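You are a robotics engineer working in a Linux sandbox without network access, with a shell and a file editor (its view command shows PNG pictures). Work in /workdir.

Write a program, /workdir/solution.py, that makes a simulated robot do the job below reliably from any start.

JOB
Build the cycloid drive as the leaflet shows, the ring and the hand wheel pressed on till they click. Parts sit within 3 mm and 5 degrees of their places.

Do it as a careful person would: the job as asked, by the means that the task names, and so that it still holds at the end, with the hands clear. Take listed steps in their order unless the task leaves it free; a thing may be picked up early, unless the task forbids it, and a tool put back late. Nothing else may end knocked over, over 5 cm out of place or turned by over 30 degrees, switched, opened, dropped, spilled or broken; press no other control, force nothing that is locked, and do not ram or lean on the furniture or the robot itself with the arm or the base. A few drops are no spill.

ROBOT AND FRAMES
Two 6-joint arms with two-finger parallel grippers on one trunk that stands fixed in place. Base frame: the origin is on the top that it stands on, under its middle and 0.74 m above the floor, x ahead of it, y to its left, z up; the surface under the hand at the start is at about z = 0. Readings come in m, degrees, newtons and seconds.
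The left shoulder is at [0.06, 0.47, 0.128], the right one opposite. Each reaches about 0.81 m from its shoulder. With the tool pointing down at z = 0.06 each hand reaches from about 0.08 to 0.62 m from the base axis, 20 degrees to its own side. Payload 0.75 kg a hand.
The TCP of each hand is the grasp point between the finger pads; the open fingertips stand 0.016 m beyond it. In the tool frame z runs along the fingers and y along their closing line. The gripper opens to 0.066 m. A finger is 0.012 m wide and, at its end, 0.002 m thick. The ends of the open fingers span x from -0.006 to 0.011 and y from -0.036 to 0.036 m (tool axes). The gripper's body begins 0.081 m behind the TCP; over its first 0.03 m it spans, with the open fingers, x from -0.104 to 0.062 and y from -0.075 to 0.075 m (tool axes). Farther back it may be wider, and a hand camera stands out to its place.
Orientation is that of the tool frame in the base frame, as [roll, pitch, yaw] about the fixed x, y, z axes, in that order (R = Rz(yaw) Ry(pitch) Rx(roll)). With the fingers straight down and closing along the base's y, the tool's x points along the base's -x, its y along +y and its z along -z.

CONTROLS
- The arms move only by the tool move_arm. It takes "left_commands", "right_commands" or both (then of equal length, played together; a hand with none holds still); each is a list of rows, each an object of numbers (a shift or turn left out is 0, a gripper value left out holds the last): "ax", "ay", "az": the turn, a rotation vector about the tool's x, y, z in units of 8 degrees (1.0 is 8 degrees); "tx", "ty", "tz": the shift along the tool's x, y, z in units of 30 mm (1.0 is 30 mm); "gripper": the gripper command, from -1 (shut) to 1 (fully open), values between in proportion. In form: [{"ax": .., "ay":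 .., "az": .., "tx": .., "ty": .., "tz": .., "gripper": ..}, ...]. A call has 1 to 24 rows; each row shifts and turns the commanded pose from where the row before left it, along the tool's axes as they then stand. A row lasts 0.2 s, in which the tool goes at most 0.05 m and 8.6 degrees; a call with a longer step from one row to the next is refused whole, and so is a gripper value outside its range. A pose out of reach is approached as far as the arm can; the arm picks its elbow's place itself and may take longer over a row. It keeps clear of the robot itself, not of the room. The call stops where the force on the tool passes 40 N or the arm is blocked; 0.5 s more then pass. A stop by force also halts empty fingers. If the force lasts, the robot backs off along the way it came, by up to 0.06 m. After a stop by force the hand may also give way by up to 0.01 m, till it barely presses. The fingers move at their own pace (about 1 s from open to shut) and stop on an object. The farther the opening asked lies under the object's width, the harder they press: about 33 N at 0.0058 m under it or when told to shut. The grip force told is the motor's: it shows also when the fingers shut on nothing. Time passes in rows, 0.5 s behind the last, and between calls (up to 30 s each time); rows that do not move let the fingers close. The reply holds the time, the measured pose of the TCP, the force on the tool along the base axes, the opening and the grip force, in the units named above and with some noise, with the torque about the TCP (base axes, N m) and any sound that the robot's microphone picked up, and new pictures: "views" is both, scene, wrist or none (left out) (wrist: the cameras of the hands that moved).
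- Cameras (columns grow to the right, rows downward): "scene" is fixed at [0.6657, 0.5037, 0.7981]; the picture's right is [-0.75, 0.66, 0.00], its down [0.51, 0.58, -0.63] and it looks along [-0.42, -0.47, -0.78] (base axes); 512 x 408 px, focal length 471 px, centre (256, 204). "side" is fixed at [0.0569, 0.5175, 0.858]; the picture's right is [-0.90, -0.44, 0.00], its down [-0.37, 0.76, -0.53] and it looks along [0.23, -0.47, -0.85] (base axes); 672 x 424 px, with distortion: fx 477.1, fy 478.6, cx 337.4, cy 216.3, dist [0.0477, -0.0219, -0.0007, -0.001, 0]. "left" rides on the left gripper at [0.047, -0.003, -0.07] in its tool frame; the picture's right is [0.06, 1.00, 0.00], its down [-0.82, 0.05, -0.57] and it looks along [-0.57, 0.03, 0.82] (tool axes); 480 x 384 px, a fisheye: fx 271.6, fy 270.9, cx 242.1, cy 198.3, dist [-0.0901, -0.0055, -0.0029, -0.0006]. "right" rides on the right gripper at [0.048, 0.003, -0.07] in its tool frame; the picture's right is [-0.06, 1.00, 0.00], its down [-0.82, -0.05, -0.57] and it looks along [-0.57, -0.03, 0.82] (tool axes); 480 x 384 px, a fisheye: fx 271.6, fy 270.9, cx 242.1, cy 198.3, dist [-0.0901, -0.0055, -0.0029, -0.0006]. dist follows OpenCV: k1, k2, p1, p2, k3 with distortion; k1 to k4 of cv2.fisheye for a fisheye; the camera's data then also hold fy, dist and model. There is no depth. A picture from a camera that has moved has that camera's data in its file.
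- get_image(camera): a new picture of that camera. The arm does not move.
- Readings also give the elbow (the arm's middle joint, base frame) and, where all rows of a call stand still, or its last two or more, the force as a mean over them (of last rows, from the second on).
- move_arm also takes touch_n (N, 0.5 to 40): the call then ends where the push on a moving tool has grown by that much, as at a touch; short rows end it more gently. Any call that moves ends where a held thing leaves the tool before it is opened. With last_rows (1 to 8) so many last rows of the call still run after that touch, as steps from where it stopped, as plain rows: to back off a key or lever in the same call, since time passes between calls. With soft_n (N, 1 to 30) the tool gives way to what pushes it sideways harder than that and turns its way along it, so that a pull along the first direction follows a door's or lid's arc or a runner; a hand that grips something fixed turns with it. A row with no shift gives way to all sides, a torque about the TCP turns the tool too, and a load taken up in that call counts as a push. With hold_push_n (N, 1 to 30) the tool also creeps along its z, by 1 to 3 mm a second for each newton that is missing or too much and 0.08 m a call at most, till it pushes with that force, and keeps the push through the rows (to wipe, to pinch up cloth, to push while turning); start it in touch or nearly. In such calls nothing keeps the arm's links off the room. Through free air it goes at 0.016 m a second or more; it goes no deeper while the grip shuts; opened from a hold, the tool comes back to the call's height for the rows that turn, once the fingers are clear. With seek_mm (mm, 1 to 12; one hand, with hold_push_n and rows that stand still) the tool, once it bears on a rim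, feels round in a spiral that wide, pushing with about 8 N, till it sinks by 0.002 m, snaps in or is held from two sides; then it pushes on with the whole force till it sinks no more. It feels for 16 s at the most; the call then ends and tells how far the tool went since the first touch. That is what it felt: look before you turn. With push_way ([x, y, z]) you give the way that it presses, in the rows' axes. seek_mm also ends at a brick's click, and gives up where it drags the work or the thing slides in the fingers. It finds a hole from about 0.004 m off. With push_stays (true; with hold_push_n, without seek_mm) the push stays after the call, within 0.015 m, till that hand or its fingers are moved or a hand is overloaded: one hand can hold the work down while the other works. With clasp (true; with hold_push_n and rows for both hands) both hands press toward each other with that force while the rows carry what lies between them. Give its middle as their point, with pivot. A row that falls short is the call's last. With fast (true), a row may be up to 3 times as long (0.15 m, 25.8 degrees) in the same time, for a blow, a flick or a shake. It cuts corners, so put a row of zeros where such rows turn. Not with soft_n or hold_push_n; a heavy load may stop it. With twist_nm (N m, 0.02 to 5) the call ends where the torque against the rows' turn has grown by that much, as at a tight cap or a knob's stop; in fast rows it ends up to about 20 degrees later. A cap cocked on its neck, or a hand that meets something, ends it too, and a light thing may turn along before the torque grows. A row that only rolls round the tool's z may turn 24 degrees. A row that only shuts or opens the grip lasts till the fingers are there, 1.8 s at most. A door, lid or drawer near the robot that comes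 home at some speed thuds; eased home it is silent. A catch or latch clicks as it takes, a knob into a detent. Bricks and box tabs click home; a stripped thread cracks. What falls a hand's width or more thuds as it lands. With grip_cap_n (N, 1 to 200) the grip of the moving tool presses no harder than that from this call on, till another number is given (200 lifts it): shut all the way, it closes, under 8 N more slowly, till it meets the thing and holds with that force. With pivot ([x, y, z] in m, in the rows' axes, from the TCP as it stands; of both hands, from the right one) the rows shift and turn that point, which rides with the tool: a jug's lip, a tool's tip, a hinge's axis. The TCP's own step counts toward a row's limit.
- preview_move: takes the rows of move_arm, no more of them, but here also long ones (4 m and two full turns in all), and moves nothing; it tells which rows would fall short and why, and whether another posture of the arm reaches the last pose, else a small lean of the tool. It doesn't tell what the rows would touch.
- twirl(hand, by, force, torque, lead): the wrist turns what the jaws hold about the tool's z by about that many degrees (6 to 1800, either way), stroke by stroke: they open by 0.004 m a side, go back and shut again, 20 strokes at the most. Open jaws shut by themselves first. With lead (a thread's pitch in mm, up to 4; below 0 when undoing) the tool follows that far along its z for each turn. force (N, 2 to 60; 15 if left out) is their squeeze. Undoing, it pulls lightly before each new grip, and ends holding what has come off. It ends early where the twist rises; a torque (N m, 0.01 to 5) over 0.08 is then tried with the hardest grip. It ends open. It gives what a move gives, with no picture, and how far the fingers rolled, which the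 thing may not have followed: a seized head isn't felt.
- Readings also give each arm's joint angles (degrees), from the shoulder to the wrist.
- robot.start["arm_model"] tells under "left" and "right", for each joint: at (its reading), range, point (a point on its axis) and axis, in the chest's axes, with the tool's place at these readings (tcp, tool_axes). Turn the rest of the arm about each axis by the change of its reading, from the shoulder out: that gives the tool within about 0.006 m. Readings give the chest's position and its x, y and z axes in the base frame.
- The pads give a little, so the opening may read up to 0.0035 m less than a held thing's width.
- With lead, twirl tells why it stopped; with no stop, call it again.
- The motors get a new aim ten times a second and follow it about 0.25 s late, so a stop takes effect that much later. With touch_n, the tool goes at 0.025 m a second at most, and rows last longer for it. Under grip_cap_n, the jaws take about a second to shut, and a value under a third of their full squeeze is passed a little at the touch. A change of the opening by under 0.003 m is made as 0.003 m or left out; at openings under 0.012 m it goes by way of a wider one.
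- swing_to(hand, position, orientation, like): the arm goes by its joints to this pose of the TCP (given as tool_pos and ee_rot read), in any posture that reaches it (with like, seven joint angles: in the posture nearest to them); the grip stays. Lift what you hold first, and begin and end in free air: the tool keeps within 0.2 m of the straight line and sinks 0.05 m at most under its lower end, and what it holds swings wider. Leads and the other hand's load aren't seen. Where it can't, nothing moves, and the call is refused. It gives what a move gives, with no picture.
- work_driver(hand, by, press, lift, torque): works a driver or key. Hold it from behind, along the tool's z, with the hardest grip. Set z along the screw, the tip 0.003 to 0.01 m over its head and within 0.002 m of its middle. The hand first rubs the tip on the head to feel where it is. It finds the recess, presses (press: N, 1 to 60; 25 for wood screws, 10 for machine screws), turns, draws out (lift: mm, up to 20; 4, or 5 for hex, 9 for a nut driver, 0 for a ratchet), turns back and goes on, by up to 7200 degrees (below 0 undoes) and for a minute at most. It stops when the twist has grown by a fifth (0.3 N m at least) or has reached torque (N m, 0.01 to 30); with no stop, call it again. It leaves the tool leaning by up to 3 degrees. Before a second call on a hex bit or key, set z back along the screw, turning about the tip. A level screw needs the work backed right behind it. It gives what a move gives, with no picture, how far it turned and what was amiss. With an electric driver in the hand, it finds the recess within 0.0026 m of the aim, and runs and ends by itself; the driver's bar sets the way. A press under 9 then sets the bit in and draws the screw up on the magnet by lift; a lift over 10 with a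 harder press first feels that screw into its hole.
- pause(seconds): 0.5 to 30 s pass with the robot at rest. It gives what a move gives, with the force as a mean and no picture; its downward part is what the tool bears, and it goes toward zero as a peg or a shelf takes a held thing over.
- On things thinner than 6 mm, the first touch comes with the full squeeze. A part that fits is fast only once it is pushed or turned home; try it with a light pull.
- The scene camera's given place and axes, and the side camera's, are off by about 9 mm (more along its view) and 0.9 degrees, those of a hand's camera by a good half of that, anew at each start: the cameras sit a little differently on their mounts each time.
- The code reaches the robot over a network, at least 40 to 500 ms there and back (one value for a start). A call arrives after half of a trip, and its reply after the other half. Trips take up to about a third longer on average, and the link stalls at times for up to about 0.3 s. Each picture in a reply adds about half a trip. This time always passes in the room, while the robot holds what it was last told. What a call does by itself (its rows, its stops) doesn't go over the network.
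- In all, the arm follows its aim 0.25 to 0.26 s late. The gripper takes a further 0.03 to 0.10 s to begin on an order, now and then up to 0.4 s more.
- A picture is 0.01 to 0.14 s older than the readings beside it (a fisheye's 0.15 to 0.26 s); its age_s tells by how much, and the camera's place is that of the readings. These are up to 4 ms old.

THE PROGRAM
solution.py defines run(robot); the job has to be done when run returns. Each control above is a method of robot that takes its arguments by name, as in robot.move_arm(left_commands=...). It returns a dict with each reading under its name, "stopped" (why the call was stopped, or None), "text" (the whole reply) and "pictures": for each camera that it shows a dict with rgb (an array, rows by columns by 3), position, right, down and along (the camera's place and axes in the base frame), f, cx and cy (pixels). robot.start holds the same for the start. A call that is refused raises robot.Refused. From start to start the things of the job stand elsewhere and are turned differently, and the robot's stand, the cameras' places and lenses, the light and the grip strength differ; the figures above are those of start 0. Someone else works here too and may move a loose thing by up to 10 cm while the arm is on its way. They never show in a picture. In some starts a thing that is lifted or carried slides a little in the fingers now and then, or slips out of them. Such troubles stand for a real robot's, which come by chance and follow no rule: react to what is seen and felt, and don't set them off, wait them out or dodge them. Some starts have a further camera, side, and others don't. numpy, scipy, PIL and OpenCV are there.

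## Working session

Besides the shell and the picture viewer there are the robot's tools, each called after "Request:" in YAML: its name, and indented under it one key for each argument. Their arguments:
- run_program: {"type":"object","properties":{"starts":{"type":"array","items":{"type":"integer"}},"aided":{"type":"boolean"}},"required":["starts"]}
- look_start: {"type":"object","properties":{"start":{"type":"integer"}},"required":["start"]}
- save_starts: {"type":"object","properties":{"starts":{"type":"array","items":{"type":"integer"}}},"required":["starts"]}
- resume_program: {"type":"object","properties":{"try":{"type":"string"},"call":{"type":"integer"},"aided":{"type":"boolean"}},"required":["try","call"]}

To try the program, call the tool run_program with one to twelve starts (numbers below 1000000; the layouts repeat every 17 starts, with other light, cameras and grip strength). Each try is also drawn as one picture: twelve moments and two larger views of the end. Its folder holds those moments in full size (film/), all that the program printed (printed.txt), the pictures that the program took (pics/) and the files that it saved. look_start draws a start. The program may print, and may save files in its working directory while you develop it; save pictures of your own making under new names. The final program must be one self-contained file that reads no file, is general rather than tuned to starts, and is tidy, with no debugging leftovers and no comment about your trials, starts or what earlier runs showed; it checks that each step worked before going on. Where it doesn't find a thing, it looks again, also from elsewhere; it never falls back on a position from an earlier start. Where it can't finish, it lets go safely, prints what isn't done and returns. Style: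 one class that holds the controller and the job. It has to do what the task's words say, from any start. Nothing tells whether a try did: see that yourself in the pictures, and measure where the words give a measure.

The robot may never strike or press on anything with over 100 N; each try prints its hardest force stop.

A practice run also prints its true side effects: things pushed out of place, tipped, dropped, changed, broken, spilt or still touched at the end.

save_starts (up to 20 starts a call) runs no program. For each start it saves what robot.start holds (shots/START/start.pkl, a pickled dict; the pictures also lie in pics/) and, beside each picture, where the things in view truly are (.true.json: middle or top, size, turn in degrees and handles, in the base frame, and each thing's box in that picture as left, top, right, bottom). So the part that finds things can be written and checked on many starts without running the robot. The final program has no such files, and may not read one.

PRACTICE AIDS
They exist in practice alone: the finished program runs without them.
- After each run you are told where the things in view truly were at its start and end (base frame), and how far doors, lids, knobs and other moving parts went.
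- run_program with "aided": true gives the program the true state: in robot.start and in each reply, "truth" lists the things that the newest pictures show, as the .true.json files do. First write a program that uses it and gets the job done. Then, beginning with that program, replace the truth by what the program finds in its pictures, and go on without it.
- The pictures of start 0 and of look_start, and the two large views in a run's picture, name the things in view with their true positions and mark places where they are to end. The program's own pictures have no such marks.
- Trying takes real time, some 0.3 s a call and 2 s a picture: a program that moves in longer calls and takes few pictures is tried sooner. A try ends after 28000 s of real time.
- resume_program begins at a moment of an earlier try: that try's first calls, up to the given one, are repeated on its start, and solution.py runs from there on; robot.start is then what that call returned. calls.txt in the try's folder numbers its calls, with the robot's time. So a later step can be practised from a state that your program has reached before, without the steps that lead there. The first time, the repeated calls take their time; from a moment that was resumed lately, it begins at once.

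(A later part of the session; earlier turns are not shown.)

```bash
cd /workdir && cat dev/p1_tools.py
```

```text
"""Builds the cycloid drive with two soft arms, guided by the cameras on the hands.

The joint readings are off by degrees, so each arm is first calibrated from pictures of its
own fingers and of the drive's base. Every part is then found by its colour, measured by its
edges on the table and again in the hand, lowered into place and looked at once more.
Lengths are in metres and angles in radians; only the shapes are drawn in millimetres.
"""
from itertools import product
from types import SimpleNamespace as Record

import cv2
import numpy as np
from scipy.spatial import ConvexHull
from scipy.spatial.transform import Rotation

MM = 1e-3
DEG = np.pi / 180
TURN = 2 * np.pi
HANDS = ('left', 'right')


# ---------------------------------------------------------------- poses

def pose(shift=(0, 0, 0), turn=(0, 0, 0)):
    T = np.eye(4)
    T[:3, :3] = cv2.Rodrigues(np.array(turn, float))[0]
    T[:3, 3] = shift
    return T


def flat(x=0., y=0., yaw=0., z=0.):
    return pose((x, y, z), (0, 0, yaw))


def raised(T, height):
    return pose((0, 0, height)) @ T


def inv(T):
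    back = np.eye(4)
    back[:3, :3] = T[:3, :3].T
    back[:3, 3] = -T[:3, :3].T @ T[:3, 3]
    return back


def twist(x):
    return pose(x[:3], x[3:6])


def untwist(T):
    return np.r_[T[:3, 3], Rotation.from_matrix(T[:3, :3]).as_rotvec()]


def carry(T, points):
    return np.asarray(points) @ T[:3, :3].T + T[:3, 3]


def yaw_of(T):
    return np.arctan2(T[1, 0], T[0, 0])


def tilt_of(T):
    return np.arccos(min(T[2, 2], 1.))


def wrap(angle, period=TURN):
    return (angle + period / 2) % period - period / 2


def turned_like(T, other, period):
    """Of the poses in which a thing looks as it does at T, the one turned most like the other."""
    turn = yaw_of(other) - yaw_of(T)
    return T @ flat(yaw=turn - wrap(turn, period) if period else turn)


def apart(A, B):
    return np.linalg.norm(A[:2, 3] - B[:2, 3])


def spread(level, height, tilt, yaw):
    """Covariance of a pose from its standard deviations in millimetres and degrees."""
    return np.diag(np.square([level * MM, level * MM, height * MM, tilt * DEG, tilt * DEG, yaw * DEG]))


# ---------------------------------------------------------------- arms

SHOULDER = {'left': np.array([0.06, 0.47, 0.128]), 'right': np.array([0.06, -0.47, 0.128])}
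UPPER_ARM, FOREARM, HAND = np.array([0.05955, 0, 0.3]), 0.3, 0.19975
JOINT_LOW = np.array([-150, -70, 30, -80, 12, -166]) * DEG
JOINT_HIGH = np.array([150, 66, 170, 80, 120, 166]) * DEG
REACH = 0.592                       # longest distance from shoulder to wrist that is used
DEAD_BAND = np.array([0.2, 1.0, 0.4, 0.13, 0.2, 0.2]) * DEG
STIFFNESS = np.array([43, 265, 227, 10.4, 37, 10.4])   # of the motors, in N m per radian
LAG = np.array([0.13, 0.08, 0.08, 0.17, 0.18, 0.17]) - 0.08     # seconds by which joints trail the quickest
DOWN = pose(turn=(0, np.pi, 0))
FULL_GAP = 0.066
TIP = np.array([0.0043, 0, 0.016])  # middle of the fingertips in the tool frame


def about_z(a):
    c, s = np.cos(a), np.sin(a)
    return np.array([[c, -s, 0], [s, c, 0], [0, 0, 1]])


def about_y(a):
    c, s = np.cos(a), np.sin(a)
    return np.array([[c, 0, s], [0, 1, 0], [-s, 0, c]])


def chain(hand, q):
    """Pose of the tool, and for each joint its axis and a point on it."""
    waist = about_z(q[0])
    upper = waist @ about_y(q[1])
    fore = upper @ about_y(q[2])
    rolled = fore @ about_z(q[3])
    bent = rolled @ about_y(q[4])
    shoulder = SHOULDER[hand]
    elbow = shoulder + upper @ UPPER_ARM
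    wrist = elbow + fore[:, 2] * FOREARM
    T = np.eye(4)
    T[:3, :3] = bent @ about_z(q[5])
    T[:3, 3] = wrist + bent[:, 2] * HAND
    axes = np.array([waist[:, 2], waist[:, 1], waist[:, 1], fore[:, 2], rolled[:, 1], bent[:, 2]])
    return T, axes, np.array([shoulder, shoulder, elbow, wrist, wrist, wrist])


def wrist_of(hand, T):
    return T[:3, 3] - T[:3, 2] * HAND - SHOULDER[hand]


def joints_for(hand, T):
    wrist, upper = wrist_of(hand, T), np.linalg.norm(UPPER_ARM)
    crook = np.arctan2(UPPER_ARM[0], UPPER_ARM[2])
    bend = np.arccos(np.clip((wrist @ wrist - upper ** 2 - FOREARM ** 2) / (2 * upper * FOREARM), -1, 1))
    waist = np.arctan2(wrist[1], wrist[0])
    lean = (np.arctan2(np.hypot(wrist[0], wrist[1]), wrist[2]) - crook
            - np.arctan2(FOREARM * np.sin(bend), upper + FOREARM * np.cos(bend)))
    M = (about_z(waist) @ about_y(lean + bend + crook)).T @ T[:3, :3]
    return np.array([waist, lean, bend + crook, np.arctan2(M[1, 2], M[0, 2]),
                     np.arccos(np.clip(M[2, 2], -1, 1)), np.arctan2(M[2, 1], -M[2, 0])])


def joint_effects(hand, q, point):
    """Shift of a point and turn of the tool per unit of each joint, as a 6 x 6 matrix."""
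    _, axes, pivots = chain(hand, q)
    return np.vstack([np.cross(axes, point - pivots).T, axes.T])


def misreading(hand, q):
    """Maps an arm's 12 error terms (6 offsets, 6 for sag under its weight) to joint errors."""
    T, axes, pivots = chain(hand, q)
    levers = ((1, pivots[3] - pivots[1]), (2, pivots[3] - pivots[2]), (3, 0.1 * T[:3, 2]),
              (4, 0.1 * T[:3, 2]), (3, 0.1 * T[:3, 0]), (4, 0.1 * T[:3, 0]))
    sag = np.zeros((6, 6))
    for i, (joint, lever) in enumerate(levers):
        sag[joint, i] = axes[joint, 1] * lever[0] - axes[joint, 0] * lever[1]
    return np.hstack([np.eye(6), sag])


def friction(hand, q):
    """For each joint, the middle and half width of the range of command offsets that leave it at rest."""
    out = np.hypot(*(chain(hand, q)[2][3] - SHOULDER[hand])[:2])
    return np.c_[np.array([0, -2.85, -1.1, 0, 0, 0]) * out * DEG, DEAD_BAND + np.eye(6)[1] * 2 * (out - 0.35) * DEG]


def read_pose(reply, hand):
    turn = Rotation.from_euler('xyz', reply[hand + '_ee_rot'], degrees=True)
    return pose(reply[hand + '_tool_pos'], turn.as_rotvec())


def row_between(A, B):
    step = untwist(inv(A) @ B) / np.repeat([30 * MM, 8 * DEG], 3)
    return dict(zip(('tx', 'ty', 'tz', 'ax', 'ay', 'az'), map(float, step)))


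# ---------------------------------------------------------------- cameras

def view_of(picture):
    T = pose(picture['position'])
    T[:3, :3] = Rotation.from_matrix(np.array([picture['right'], picture['down'], picture['along']]).T).as_matrix()
    return Record(rgb=picture['rgb'].astype(np.float32), T=T, hand=None, colours=None,
                  f=np.array([picture['f'], picture.get('fy', picture['f'])]),
                  c=np.array([picture['cx'], picture['cy']]),
                  dist=np.array(picture.get('dist', np.zeros(5))), fisheye=picture.get('model') == 'fisheye')


def project(view, P):
    """Pixels of points given in the camera's frame."""
    k = view.dist
    if view.fisheye:
        r = np.maximum(np.hypot(P[..., 0], P[..., 1]), 1e-9)
        angle = np.minimum(np.arctan2(r, P[..., 2]), 1.3)
        s = angle * angle
        xy = P[..., :2] * (angle * (1 + s * (k[0] + s * (k[1] + s * (k[2] + s * k[3])))) / r)[..., None]
    else:
        xy = P[..., :2] / np.maximum(P[..., 2:], 1e-3)
        x, y = xy[..., 0], xy[..., 1]
        s = np.minimum(x * x + y * y, 1.)
        gain = 1 + s * (k[0] + s * (k[1] + s * k[4]))
        xy = np.stack([x * gain + 2 * k[2] * x * y + k[3] * (s + 2 * x * x),
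                       y * gain + k[2] * (s + 2 * y * y) + 2 * k[3] * x * y], -1)
    return xy * view.f + view.c


def in_picture(view, uv):
    inside = (uv > 3).all(-1) & (uv < np.array(view.rgb.shape[1::-1]) - 4).all(-1)
    return inside & (np.linalg.norm(uv - view.c, axis=-1) < 0.9 * view.f[0]) if view.fisheye else inside


def sample(image, uv, how=cv2.INTER_LINEAR):
    uv = np.asarray(uv, np.float32)
    return cv2.remap(image, uv[..., 0], uv[..., 1], how, borderMode=cv2.BORDER_REPLICATE)


def behind(planes, points, eye):
    """Which points a convex solid, given by its planes, hides from the eye."""
    at_point = points @ planes[:, :3].T + planes[:, 3]
    change = planes[:, :3] @ eye + planes[:, 3] - at_point
    crossing = -at_point / np.where(abs(change) < 1e-12, 1e-12, change)
    enters = np.where(change < 0, crossing, 0).max(-1).clip(0)
    leaves = np.where(change >= 0, crossing, 1).min(-1).clip(None, 1)
    return enters < leaves


# ---------------------------------------------------------------- shapes

# Weights of red, green and blue that make a thing brighter than what lies round it.
LIGHT, DARK, WHITE = (.33, .34, .33), (-.33, -.34, -.33), (.5, -.2, .6)
RED, YELLOW, BLUE, GREEN = (.6, -1, .4), (.5, .2, -.7), (-.6, -.1, .7), (-.45, .9, -.45)


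def circle(radius, x=0., y=0.):
    angles = np.linspace(0, TURN, int(np.clip(radius * 4, 16, 120)), endpoint=False)
    return np.c_[x + radius * np.cos(angles), y + radius * np.sin(angles)]


def round_of(count, radius, start=0.):
    return [(radius * np.cos(a), radius * np.sin(a)) for a in start + np.arange(count) * TURN / count]


def polygon(corners, step=3.):
    corners = np.array(corners, float)
    return np.vstack([np.linspace(a, b, max(1, int(np.linalg.norm(b - a) / step)), endpoint=False)
                      for a, b in zip(corners, np.roll(corners, -1, 0))])


def cycloid(pins, radius, roller, throw):
    t = np.linspace(0, TURN, 150, endpoint=False)
    lean = np.arctan2(np.sin((1 - pins) * t), radius / (throw * pins) - np.cos((1 - pins) * t))
    rim = radius * np.exp(1j * t) - roller * np.exp(1j * (t + lean)) - throw * np.exp(1j * pins * t)
    return np.c_[rim.real, rim.imag]


def knob(lobes, radius, depth):
    t = np.linspace(0, TURN, 12 * lobes, endpoint=False)
    return (radius - depth * np.cos(lobes * t))[:, None] * np.c_[np.cos(t), np.sin(t)]


def spoke(angle, length, root, tip):
    """An arm that tapers from the half width root, 12 mm out, to a round end of radius tip."""
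    side = np.linspace(12 - 1j * root, length - 1j * tip, 10, endpoint=False)
    rim = np.r_[side, length + tip * np.exp(1j * np.linspace(-np.pi / 2, np.pi / 2, 11)), side[::-1].conj()]
    rim = rim * np.exp(1j * angle)
    return np.c_[rim.real, rim.imag]


def prism(loops, foot, top, hue=None, edges='tcbv'):
    """An upright solid from an outline and its holes. Of its edges those named are looked for:
    t the top's far rim, c its near rim as a crease, s the same by hue, b the foot's near rim, v the sides;
    with o, only where no other solid of the shape lies behind them."""
    loops = [loops[0]] + [loop[::-1] for loop in loops[1:]]
    corner = loops[0].min(0) - 1
    plan = np.zeros(np.ceil((loops[0].max(0) + 1 - corner) * 5).astype(int)[::-1] + 1, np.uint8)
    cv2.fillPoly(plan, [np.round((loop - corner) * 80).astype(np.int32) for loop in loops], 1, shift=4)
    along = np.vstack([np.roll(loop, -1, 0) - np.roll(loop, 1, 0) for loop in loops])
    along /= np.linalg.norm(along, axis=1)[:, None]
    zero = np.zeros(len(along))
    return Record(points=np.c_[np.vstack(loops) * MM, zero], along=np.c_[along, zero],
                  out=np.c_[along[:, 1], -along[:, 0], zero], rim=len(loops[0]), foot=foot * MM, top=top * MM,
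                  plan=plan, corner=corner * MM, hue=hue, edges=edges if hue else '')


def covers(solid, xy):
    ij = np.round((xy - solid.corner) * 5000).astype(int)
    rows, columns = solid.plan.shape
    return solid.plan[ij[..., 1].clip(0, rows - 1), ij[..., 0].clip(0, columns - 1)] > 0


def hidden(shape, points, eye):
    """Which points the shape hides from an eye above it."""
    hit = np.zeros(len(points), bool)
    way = (eye - points)[:, :2] / np.maximum(eye[2] - points[:, 2:], 1e-3)
    for solid in shape:
        low = np.maximum(points[:, 2:] + 0.3 * MM, solid.foot)
        rise = low + np.linspace(0, 1, 12) * (solid.top - low) - points[:, 2:]
        hit |= covers(solid, points[:, None, :2] + rise[..., None] * way[:, None]).any(1) & (low[:, 0] < solid.top)
    return hit


def edges_of(shape, eye):
    """The shape's edges as the eye sees them: rows of point, direction, outward way and hue."""
    rows, up = [], np.array([0, 0, 1.])
    for solid in shape:
        facing = ((eye - solid.points) * solid.out).sum(1)
        own = [np.zeros((0, 12))]
        for edge, chosen, z, hue in (('t', facing <= 0, solid.top, solid.hue), ('c', facing > 0, solid.top, LIGHT),
                                     ('s', facing > 0, solid.top, solid.hue), ('b', facing > 0, solid.foot, solid.hue)):
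            if edge in solid.edges:
                own.append(np.c_[solid.points + z * up, solid.along, solid.out, np.tile(hue, (len(facing), 1))][chosen])
        if 'v' in solid.edges:
            here, then = facing[:solid.rim], np.roll(facing[:solid.rim], -1)
            for i in np.nonzero(here * then < 0)[0]:
                share = here[i] / (here[i] - then[i])
                point = (1 - share) * solid.points[i] + share * solid.points[(i + 1) % solid.rim]
                own += [np.r_[point + z * up, up, solid.out[i], solid.hue][None]
                        for z in np.arange(solid.foot + 1.5 * MM, solid.top - MM, 1.5 * MM)]
        own = np.vstack(own)
        if 'o' in solid.edges:
            beside = own[:, :3] + 0.3 * MM * own[:, 6:9]
            beyond = beside + (beside - eye) * (beside[:, 2:] + MM) / np.maximum(eye[2] - beside[:, 2:], 1e-3)
            near = ((eye - own[:, :3]) * own[:, 6:9]).sum(1) > 5 * MM
            own = own[near | ~hidden([other for other in shape if other is not solid], beyond, eye)]
        rows.append(own)
    rows = np.vstack(rows)
    return rows[~hidden(shape, rows[:, :3] + 0.4 * MM * rows[:, 6:9], eye)]


def finger_edges(gap):
    """The outline of both fingers in the tool frame, in rows like those of edges_of."""
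    lines = (((-0.12, 0, 16), (-16.7, 4.54, -30), (-1, -1, 0), np.linspace(0.04, 1, 24)),
             ((9.73, 1.74, 16), (16.5, 16.45, -18), (1, 1, 1), np.linspace(0.04, 1, 24)),
             ((9.73, 0, 16), (-0.12, 0, 16), (0, -1, 1), np.linspace(0.15, 0.85, 6)))
    rows = []
    for side, (start, end, out, shares) in product((-1, 1), lines):
        mirror, way = np.array([1, side, 1]), np.subtract(end, start)
        rows += [np.r_[((start + share * way) * MM + [0, gap / 2 - 0.09 * MM, 0]) * mirror,
                       way / np.linalg.norm(way) * mirror, out * mirror, DARK] for share in shares]
    return np.array(rows)


# One finger as two convex solids, with y counted outward from the face of its tip.
FINGER = [np.array(corners) * MM for corners in (
    [(-0.6, -0.3, 16.4), (10.2, -0.3, 16.4), (-0.6, 2.3, 16.4), (10.2, 2.3, 16.4), (17.5, 3, -18), (17.5, 17.5, -18),
     (-13, 17.5, -18), (-31, 7.5, -66), (-31, 34, -66), (17.5, 7.5, -66), (17.5, 34, -66)],
    [(x, y, z) for x in (-10, 18) for y, z in ((12, -18), (17.5, -18), (60, -52), (60, -81), (12, -81))])]
FINGER_PLANES = [np.unique(ConvexHull(corners).equations.round(7), axis=0) for corners in FINGER]


def behind_fingers(points, eye, gap):
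    """Which points, given like the eye in the tool frame, the fingers hide."""
    hit = np.zeros(points.shape[:-1], bool)
    for side, planes in product((-1, 1), FINGER_PLANES):
        mirror, shift = np.array([1, side, 1]), np.array([0, gap / 2, 0])
        hit |= behind(planes, points * mirror - shift, eye * mirror - shift)
    return hit


# ---------------------------------------------------------------- fitting a shape to a picture

def find_edges(view, edges, T, span):
    """For each edge point: where the picture has it, the direction across it and its contrast."""
    P, along, out, hue = np.hsplit(edges, 4)
    uv = project(view, carry(T, P))
    along = project(view, carry(T, P + 1e-4 * along)) - uv
    along /= np.linalg.norm(along, axis=1)[:, None] + 1e-12
    across = np.c_[along[:, 1], -along[:, 0]]
    across *= np.sign(((project(view, carry(T, P + 1e-4 * out)) - uv) * across).sum(1))[:, None]
    per_pixel = 2 if span < 6 else 1
    offsets = np.arange(-span - 2, span + 2.01, 1 / per_pixel)
    line = uv[:, None] + offsets[:, None] * across[:, None]
    profile = sum(sample(view.rgb, line + k * along[:, None], cv2.INTER_CUBIC) for k in (-1, 0, 1)) / 3
    profile = (profile * hue[:, None]).sum(2)
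    slope = (profile[:, :-2 * per_pixel] - profile[:, 2 * per_pixel:]) / 2
    before, middle, after = slope[:, :-2], slope[:, 1:-1], slope[:, 2:]
    offsets = offsets[per_pixel + 1:-per_pixel - 1]
    peaks = np.where((middle >= before) & (middle > after), middle, 0)
    best = np.arange(len(P)), (peaks * np.exp(-0.5 * (offsets / span) ** 2)).argmax(1)
    fraction = 0.5 * (before - after)[best] / np.minimum((before - 2 * middle + after)[best], -1e-6)
    return uv + across * (offsets[best[1]] + fraction.clip(-1, 1) / per_pixel)[:, None], across, peaks[best]


def fit_pose(view, outline, guess, covariance, spans):
    """Fits a thing's pose in the camera's frame to the edges that outline(pose) gives.

    Besides the pose it returns the share of edges found and what the picture alone says:
    a twist x of that pose costs |root @ x + rest|^2. A seventh unknown takes up blur's bias."""
    prior = np.zeros((7, 7))
    prior[:6, :6], prior[6, 6] = np.linalg.inv(covariance), 1 / 0.25 ** 2
    T, bias = guess, 0.
    for span in spans:
        edges = outline(T)
        if len(edges) < 14:
            return None
        found, across, contrast = find_edges(view, edges, T, span)
        scale = max(0.45, span / 5)
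        for _ in range(4):
            P = carry(T, edges[:, :3])
            uv = project(view, P)
            miss = ((uv - found) * across).sum(1) + bias
            pull = np.stack([((project(view, P + 1e-5 * axis) - uv) * across).sum(1) / 1e-5 for axis in T[:3, :3].T], 1)
            J = np.c_[pull, np.cross(edges[:, :3], pull), np.ones(len(P))]
            weight = (contrast > 3) * contrast / (contrast + 6) / (1 + (miss / scale) ** 2) / (1.3 * scale) ** 2
            H, g = J.T @ (weight[:, None] * J), J.T @ (weight * miss)
            step = -np.linalg.solve(H + prior, g + prior @ np.r_[untwist(inv(guess) @ T), bias])
            T, bias = T @ twist(step), bias + step[6]
    g = g + H @ step
    share = H[:6, 6] / (H[6, 6] + prior[6, 6])
    values, vectors = np.linalg.eigh(H[:6, :6] - np.outer(share, H[6, :6]))
    values = np.sqrt(values.clip(1e-3))
    good = (contrast > 3) & (abs(miss) < 1)
    return Record(T=T, edges=edges, good=good, share=good.mean(), root=values[:, None] * vectors.T,
                  rest=vectors.T @ (g[:6] - share * (g[6] + prior[6, 6] * bias)) / values)


def edge_scores(view, edges, T, shifts, blur):
    """How well the edges suit the picture under each of the shifts, given in the thing's frame."""
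    _, across, _ = find_edges(view, edges, T, 1)
    image = cv2.GaussianBlur(view.rgb, (0, 0), blur)
    uv = project(view, carry(T, edges[:, :3] + shifts[:, None]))
    step = sample(image, uv - 1.5 * blur * across) - sample(image, uv + 1.5 * blur * across)
    return np.tanh((step * edges[:, 9:]).sum(2) / 25).mean(1)


def lattice(*axes):
    return np.stack(np.meshgrid(*axes, indexing='ij'), -1).reshape(-1, len(axes))
```

```bash
cd /workdir && cat dev/p2_parts.py
```

```text
# ---------------------------------------------------------------- the parts

PINS = round_of(7, 45)
PLATE, PIN_TOP, THROW = 10, 36, 3.5
SHAFT = prism([circle(6)], 10, 40.6, RED, 'tvso')


def pin(radius, top, x=0., y=0.):
    return [prism([circle(radius - 0.07, x, y)], top - 1.3, top - 0.3, LIGHT, 'tc'),
            prism([circle(radius, x, y)], PLATE, top - 1.3, DARK, 'b')]


def ramp(value, low, high):
    return ((value - low) / (high - low)).clip(0, 1)


# Colour tests on the logarithms of red/green, blue/green and brightness, relative to the table.
def is_dark(red, blue, light):
    return ramp(-light, 0.2, 0.4) * ramp(red + blue, -0.04, 0.08) * ramp(-abs(red - blue), -0.4, -0.25)


def is_white(red, blue, light):
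    return ramp(red + blue, 0.02, 0.16) * ramp(light, -0.2, 0.05) * ramp(-abs(red - blue), -0.3, -0.2)


def is_red(red, blue, light):
    return ramp(red, 0.4, 0.7) * ramp(blue, -0.6, -0.4)


def is_yellow(red, blue, light):
    return ramp(-blue, 0.4, 0.7) * ramp(red, -0.1, 0.1)


def is_green(red, blue, light):
    return ramp(-red, 0.15, 0.35) * ramp(-blue, 0.1, 0.3)


def is_blue(red, blue, light):
    return ramp(blue - red, 0.5, 0.9)


def is_bluish(red, blue, light):
    return ramp(blue - red, 0.08, 0.35) * ramp(blue, 0.05, 0.2)


def holds(point, turns, start=0.):
    return [(*point, start + i * TURN / turns) for i in range(turns)]


# shape: in the part's own frame, whose origin lies under its axis (held: the shape to look for in
# the hand); period: the turn after which it looks the same (0: any); bands: height of its middle,
# radii where its colour is and where it is not; lies: its foot's height when found; holds: places
# of the fingertips and turns of the hand; width: the gap of the fingers that hold it; play: by how
# much more they open to pass over it; seat: x and z of its place on the base; gates: the heights
# of its foot at which it has to thread onto something, each with its shift in x and its leeway.
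KINDS = {kind.name: kind for kind in (
    Record(name='base', period=TURN, radius=88, height=PIN_TOP, lies=0, colour=is_dark, bands=(9, 0, 58, 90, 100),
           shape=[prism([polygon([(-62, -62), (62, -62), (62, 62), (-62, 62)])], 3.3, PLATE, DARK, 'tb')]
           + pin(2.5, 30) + [solid for x, y in PINS for solid in pin(3.5, PIN_TOP, x, y)]),
    Record(name='roller', period=0, radius=8, height=18, lies=0, colour=is_white, bands=(16, 4, 8, 12, 18),
           shape=[prism([circle(7.88), circle(4.2)], 0, 17.8, WHITE, 'tc')],
           held=[prism([circle(7.88), circle(4.2)], 0.4, 17.8, WHITE, 'tcb')],
           holds=holds((0, 0, 7), 24), width=16, play=12, aim=1.2, seat=(0, PLATE), gates=[(PIN_TOP, 0, 0.45)]),
    Record(name='cam', period=TURN, radius=13, height=42, lies=0, colour=is_red, bands=(18, 0, 6, 26, 32),
           shape=[prism([circle(9.6, THROW)], 0.5, 10, RED, 'tbv'), SHAFT],
           seated=[prism([circle(9.7, THROW)], 9, 10, RED, 'ts'), SHAFT], steepest=8,
           holds=holds((0, 0, 27), 24), width=12, play=14, aim=1.2, seat=(0, PLATE), gates=[(30, 0, 0.4)]),
    Record(name='bearing', period=0, radius=16, height=10, lies=0, colour=is_bluish, bands=(10, 11, 15, 19, 25),
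           shape=[prism([circle(16), circle(10)], 0, 9.6), prism([circle(14.5), circle(11.5)], 9.6, 10, BLUE, 'ts')],
           holds=holds((0, 0, 4), 24), width=32, play=10, aim=1.2, seat=(THROW, PLATE), gates=[(52, -2.5, 1.2), (20, 0, 0.35)]),
    Record(name='disc', period=TURN / 6, radius=40, height=10, lies=9, colour=is_yellow, bands=(17, 18, 34, 47, 55),
           shape=[prism([cycloid(7, 45, 8.35, THROW), circle(16.2)]
                        + [circle(6.8, *at) for at in round_of(6, 26.5, 30 * DEG)], 0.4, 10, YELLOW, 'tcb')],
           holds=holds((0, 0, 5.8), 6), width=44, play=6.5, aim=0.45, seat=(THROW, PLATE), gates=[(28, 0, 0.5), (20, 0, 0.35)]),
    Record(name='flange', period=TURN / 3, radius=33, height=27, lies=0, colour=is_blue, bands=(22, 7, 13, 40, 46),
           shape=[prism([circle(12.8), circle(6.5)], 14.6, 26.5, BLUE, 'tc')]
           + [prism([spoke(a * DEG, 26.5, 8.5, 6.5)], 8.5, 14.6, BLUE, 'tb') for a in (30, 150, 270)],
           holds=holds((0, 0, 18), 24), width=26, play=12, aim=1.2, seat=(0, 11.5), gates=[(44, 0, 0.35), (20, 0, 0.5)]),
    Record(name='ring', period=TURN / 7, radius=54, height=6, lies=9, colour=is_green, bands=(14, 38, 52, 60, 67),
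           shape=[prism([circle(53.9), circle(36.4)] + [circle(4.15, *at) for at in PINS], 0.3, 6, GREEN, 'tcb')],
           holds=[(x, y, 0.8, np.arctan2(y, x) + side * TURN / 4) for x, y in round_of(7, 45, TURN / 14) for side in (-1, 1)],
           width=17.5, play=10, aim=1, seat=(0, 28), gates=[(PIN_TOP, 0, 0.4)]),
    Record(name='wheel', period=TURN / 8, radius=20, height=18, lies=0, colour=is_dark, bands=(12, 0, 16, 27, 33),
           shape=[prism([knob(8, 18.8, 0.94)], 4, 16.8, DARK, 'tb')],
           holds=holds((0, 0, 8), 8), width=37, play=12, aim=1, seat=(0, 40), gates=[(52, 0, 0.35)]))}
BASE, ROLLER, CAM, BEARING, DISC, FLANGE, RING, WHEEL = KINDS.values()

# The leaflet's stand, seen from the middle of its front edge: width, depth, height, lean of its face.
LEAFLET = Record(width=0.42, depth=0.193, height=0.265, lean=0.55)
TABLE = np.array([[-0.14, -0.56], [0.62, 0.56]])    # the part of the table within reach
ASIDE = 0.575                                       # farther to the side than this there may be a wall


def behind_leaflet(points):
    """Signed distances of points, given in the leaflet's frame, from the five planes that bound it."""
    return points @ LEAFLET_PLANES[:, :3].T + LEAFLET_PLANES[:, 3]


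LEAFLET_PLANES = np.array([np.array([-1, 0, LEAFLET.lean, 0]) / np.hypot(1, LEAFLET.lean), [1, 0, 0, -LEAFLET.depth],
                           [0, 1, 0, -LEAFLET.width / 2], [0, -1, 0, -LEAFLET.width / 2], [0, 0, 1, -LEAFLET.height]])

# Points on the bulk of a hand, and balls (x, y, z, radius) round the post between the arms.
HAND_BULK = np.vstack([lattice([-0.104, -0.05, 0, 0.062], [-0.075, 0, 0.075], [-0.081, -0.12]),
                       lattice([-0.14], [-0.03, 0.03], [-0.11, -0.16]), lattice([-0.04, 0.04], [-0.04, 0.04], [-0.2]),
                       [(0.06, 0, -0.06)]])
POST = np.array([(0, 0, 0.0, 0.046), (0, 0, 0.025, 0.046), (0, 0, 0.06, 0.04)]
                + [(-0.45 * (z - 0.07), 0, z, 0.028) for z in np.arange(0.09, 0.5, 0.03)])

# Where a hand surveys the table: bearing and distance from its shoulder, and its lean away from it.
STATIONS = ((20, 0.3, 10), (55, 0.42, 10), (78, 0.42, 10), (92, 0.3, -3), (120, 0.21, -20), (70, 0.24, -18), (30, 0.2, -20))

# Level offsets with which a tight fit is tried in turn.
PECKS = [(0, 0)] * 3 + round_of(4, 0.6 * MM) + [(0, 0)] + round_of(6, 1.1 * MM, 0.5) + round_of(6, 1.7 * MM)

LEANS = np.array([0, 7, -7, 14, -14, 21, -21]) * DEG
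STEEP_LEANS = np.array([28, -28, 35, -35, 42, -42]) * DEG


def grasp(hold, lean):
    """The tool's pose in a part's frame, leaning about the closing line of the fingers."""
    x, y, z, yaw = hold
    return flat(x * MM, y * MM, yaw, z * MM) @ pose(turn=(0, lean, 0)) @ DOWN @ pose(-TIP)


def finger_points(gap):
    ridge = np.array([(0, 2, 16), (10, 2, 16), (-6, 9, 0), (13, 9, 0), (-13, 17, -18), (17, 17, -18),
                      (0, 35, -32), (0, 55, -48)]) * MM + [0, gap / 2, 0]
    return np.vstack([ridge, ridge * [1, -1, 1]])


# ---------------------------------------------------------------- finding things by colour

def colours_at(view, points):
    """Colour logarithms where the points (rows by columns) appear, and which of them are in sight."""
    if view.colours is None:
        image = np.log(cv2.GaussianBlur(view.rgb, (0, 0), 0.8) + 10)
        view.colours = np.dstack([image[..., 0] - image[..., 1], image[..., 2] - image[..., 1], image.mean(2)])
        top = lattice(np.arange(-0.05, 0.45, 0.01), np.arange(-0.4, 0.4, 0.01), [0])
        colours, seen = colours_at(view, top[None])
        table = colours[:, seen].T
        if len(table) > 20:
            table = table[table[:, 2] >= np.percentile(table[:, 2], 30)]
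            table = table[table[:, :2].sum(1) <= np.percentile(table[:, :2].sum(1), 70)]
            view.colours -= np.median(table, 0)
    P = carry(inv(view.T), points)
    uv = project(view, P)
    seen = in_picture(view, uv) & (P[..., 2] > 0.02)
    if view.hand:
        seen[seen] = ~behind_fingers(carry(view.mount, P[seen]), view.mount[:3, 3], view.gap - 2 * MM)
    return np.moveaxis(sample(view.colours, uv), -1, 0), seen


def spots(view, kind, area, leaflet=None):
    """Places within the area where the view has the kind's colour in its size: rows of score, x, y."""
    level, *radii = np.array(kind.bands) * MM
    step = max(1.5 * MM, radii[1] / 14)
    xs, ys = (np.arange(low - radii[3], high + radii[3], step) for low, high in area.T)
    points = lattice(xs, ys, [level]).reshape(len(xs), len(ys), 3)
    colours, seen = colours_at(view, points)
    eye = view.T[:3, 3]
    seen &= np.linalg.norm(points[..., :2] - eye[:2], axis=2) < 1.5 * eye[2]
    if leaflet is not None:
        seen[seen] = ~behind(LEAFLET_PLANES, carry(inv(leaflet), points[seen]), carry(inv(leaflet), eye))
    grid = np.arange(-int(radii[3] / step), int(radii[3] / step) + 1) * step
    distance = np.hypot(grid[:, None], grid)
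    match, score = (kind.colour(*colours) * seen).astype(np.float32), 0
    for sign, inner, outer, least in ((1, *radii[:2], 0.6), (-1, *radii[2:], 0.35)):
        band = ((distance >= inner) & (distance <= outer)).astype(np.float32)
        sums = [cv2.filter2D(image, -1, band / band.sum(), borderType=cv2.BORDER_CONSTANT)
                for image in (match, seen.astype(np.float32))]
        score = score + np.where(sums[1] > least, sign * sums[0] / sums[1].clip(least), -1)
    score = score.astype(np.float32)
    peaks = (score >= cv2.dilate(score, np.ones((len(grid) // 2 | 1,) * 2))) & (score > 0.35)
    found = []
    for row in sorted(np.c_[score[peaks], points[peaks][:, :2]], key=lambda row: -row[0]):
        if all(np.linalg.norm(row[1:] - other[1:]) > radii[2] for other in found):
            found.append(row)
    return found


def find_leaflet(views):
    """The pose of the leaflet's stand: where paper stands behind bare table in all the views."""
    half = LEAFLET.width / 2
    face = lattice([0], np.linspace(-half + 0.008, half - 0.008, 15), [0.008, 0.03, 0.07])
    face[:, 0] = LEAFLET.lean * face[:, 2]
    bare = np.vstack([lattice([-0.008, -0.03], np.linspace(-half, half, 15), [0]),
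                      lattice([0, 0.02], [-half - 0.05, -half - 0.012, half + 0.012, half + 0.05], [0])])
    best = np.array([0.45, 0, 0])
    for span in ((0.15, 0.2, 0.3), (0.024, 0.04, 0.08), (0.006, 0.01, 0.02)):
        tries = best + lattice(*(np.linspace(-s, s, n) for s, n in zip(span, (15, 11, 7))))
        points = np.stack([carry(flat(*at), np.vstack([face, bare])) for at in tries])
        score = 0
        for view in views:
            (red, blue, light), seen = colours_at(view, points)
            paper = np.tanh((red + blue - 0.08) / 0.04) * (abs(red + blue) < 0.3) * (light > -0.45) * seen
            score = score + paper[:, :len(face)].sum(1) - paper[:, len(face):].sum(1)
        best = tries[score.argmax()]
    return flat(*best)


def outline_in(view, shape, others=()):
    """Gives the shape's edges that the view shows at a pose; others, which may hide them, are
    (shape, pose, attached), with the pose in the shape's frame if attached, else in the camera's."""
    def outline(T):
        edges = edges_of(shape, inv(T)[:3, 3])
        P = carry(T, edges[:, :3] + 0.6 * MM * edges[:, 6:9])
        keep = in_picture(view, project(view, P))
        if view.hand:
            keep &= ~behind_fingers(carry(view.mount, P), view.mount[:3, 3], view.gap)
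        for other, where, attached in others:
            back = inv(T @ where if attached else where)
            keep &= ~hidden(other, carry(back, P), back[:3, 3])
        return edges[keep]
    return outline


def search(view, outline, guess, reach, turns):
    """The level shifts within reach and the turns of the guess whose edges suit the picture, best first."""
    shifts = lattice(*[np.linspace(-reach, reach, 13)] * 2, [0])
    blur = max(1, reach / 9 * view.f[0] / np.linalg.norm(guess[:3, 3]))
    found = []
    for turn in turns:
        T = guess @ flat(yaw=turn)
        edges = outline(T)
        if len(edges) >= 14:
            scores = edge_scores(view, edges, T, shifts, blur)
            found.append((scores.max(), T @ pose(shifts[scores.argmax()])))
    return [T for _, T in sorted(found, key=lambda entry: -entry[0])]


# ---------------------------------------------------------------- calibration

ARM_TERMS = 18      # 6 joint offsets, 6 terms of sag, 6 for the camera's mount
ARM_DOUBT = np.r_[np.array([1.5, 1.5, 1.5, 3, 3, 3]) * DEG, [0.04] * 6, [5 * MM] * 3, [0.45 * DEG] * 3]
UNMODELLED = spread(0.4, 0.5, 0.2, 0.12)


def sighting(fit, doubt):
    """Weights and offset of a fit's residual, allowing for a further doubt about the pose."""
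    soften = np.linalg.inv(np.linalg.cholesky(np.eye(6) + fit.root @ doubt @ fit.root.T))
    return Record(T=fit.T, root=soften @ fit.root, rest=soften @ fit.rest, settled=False)
```

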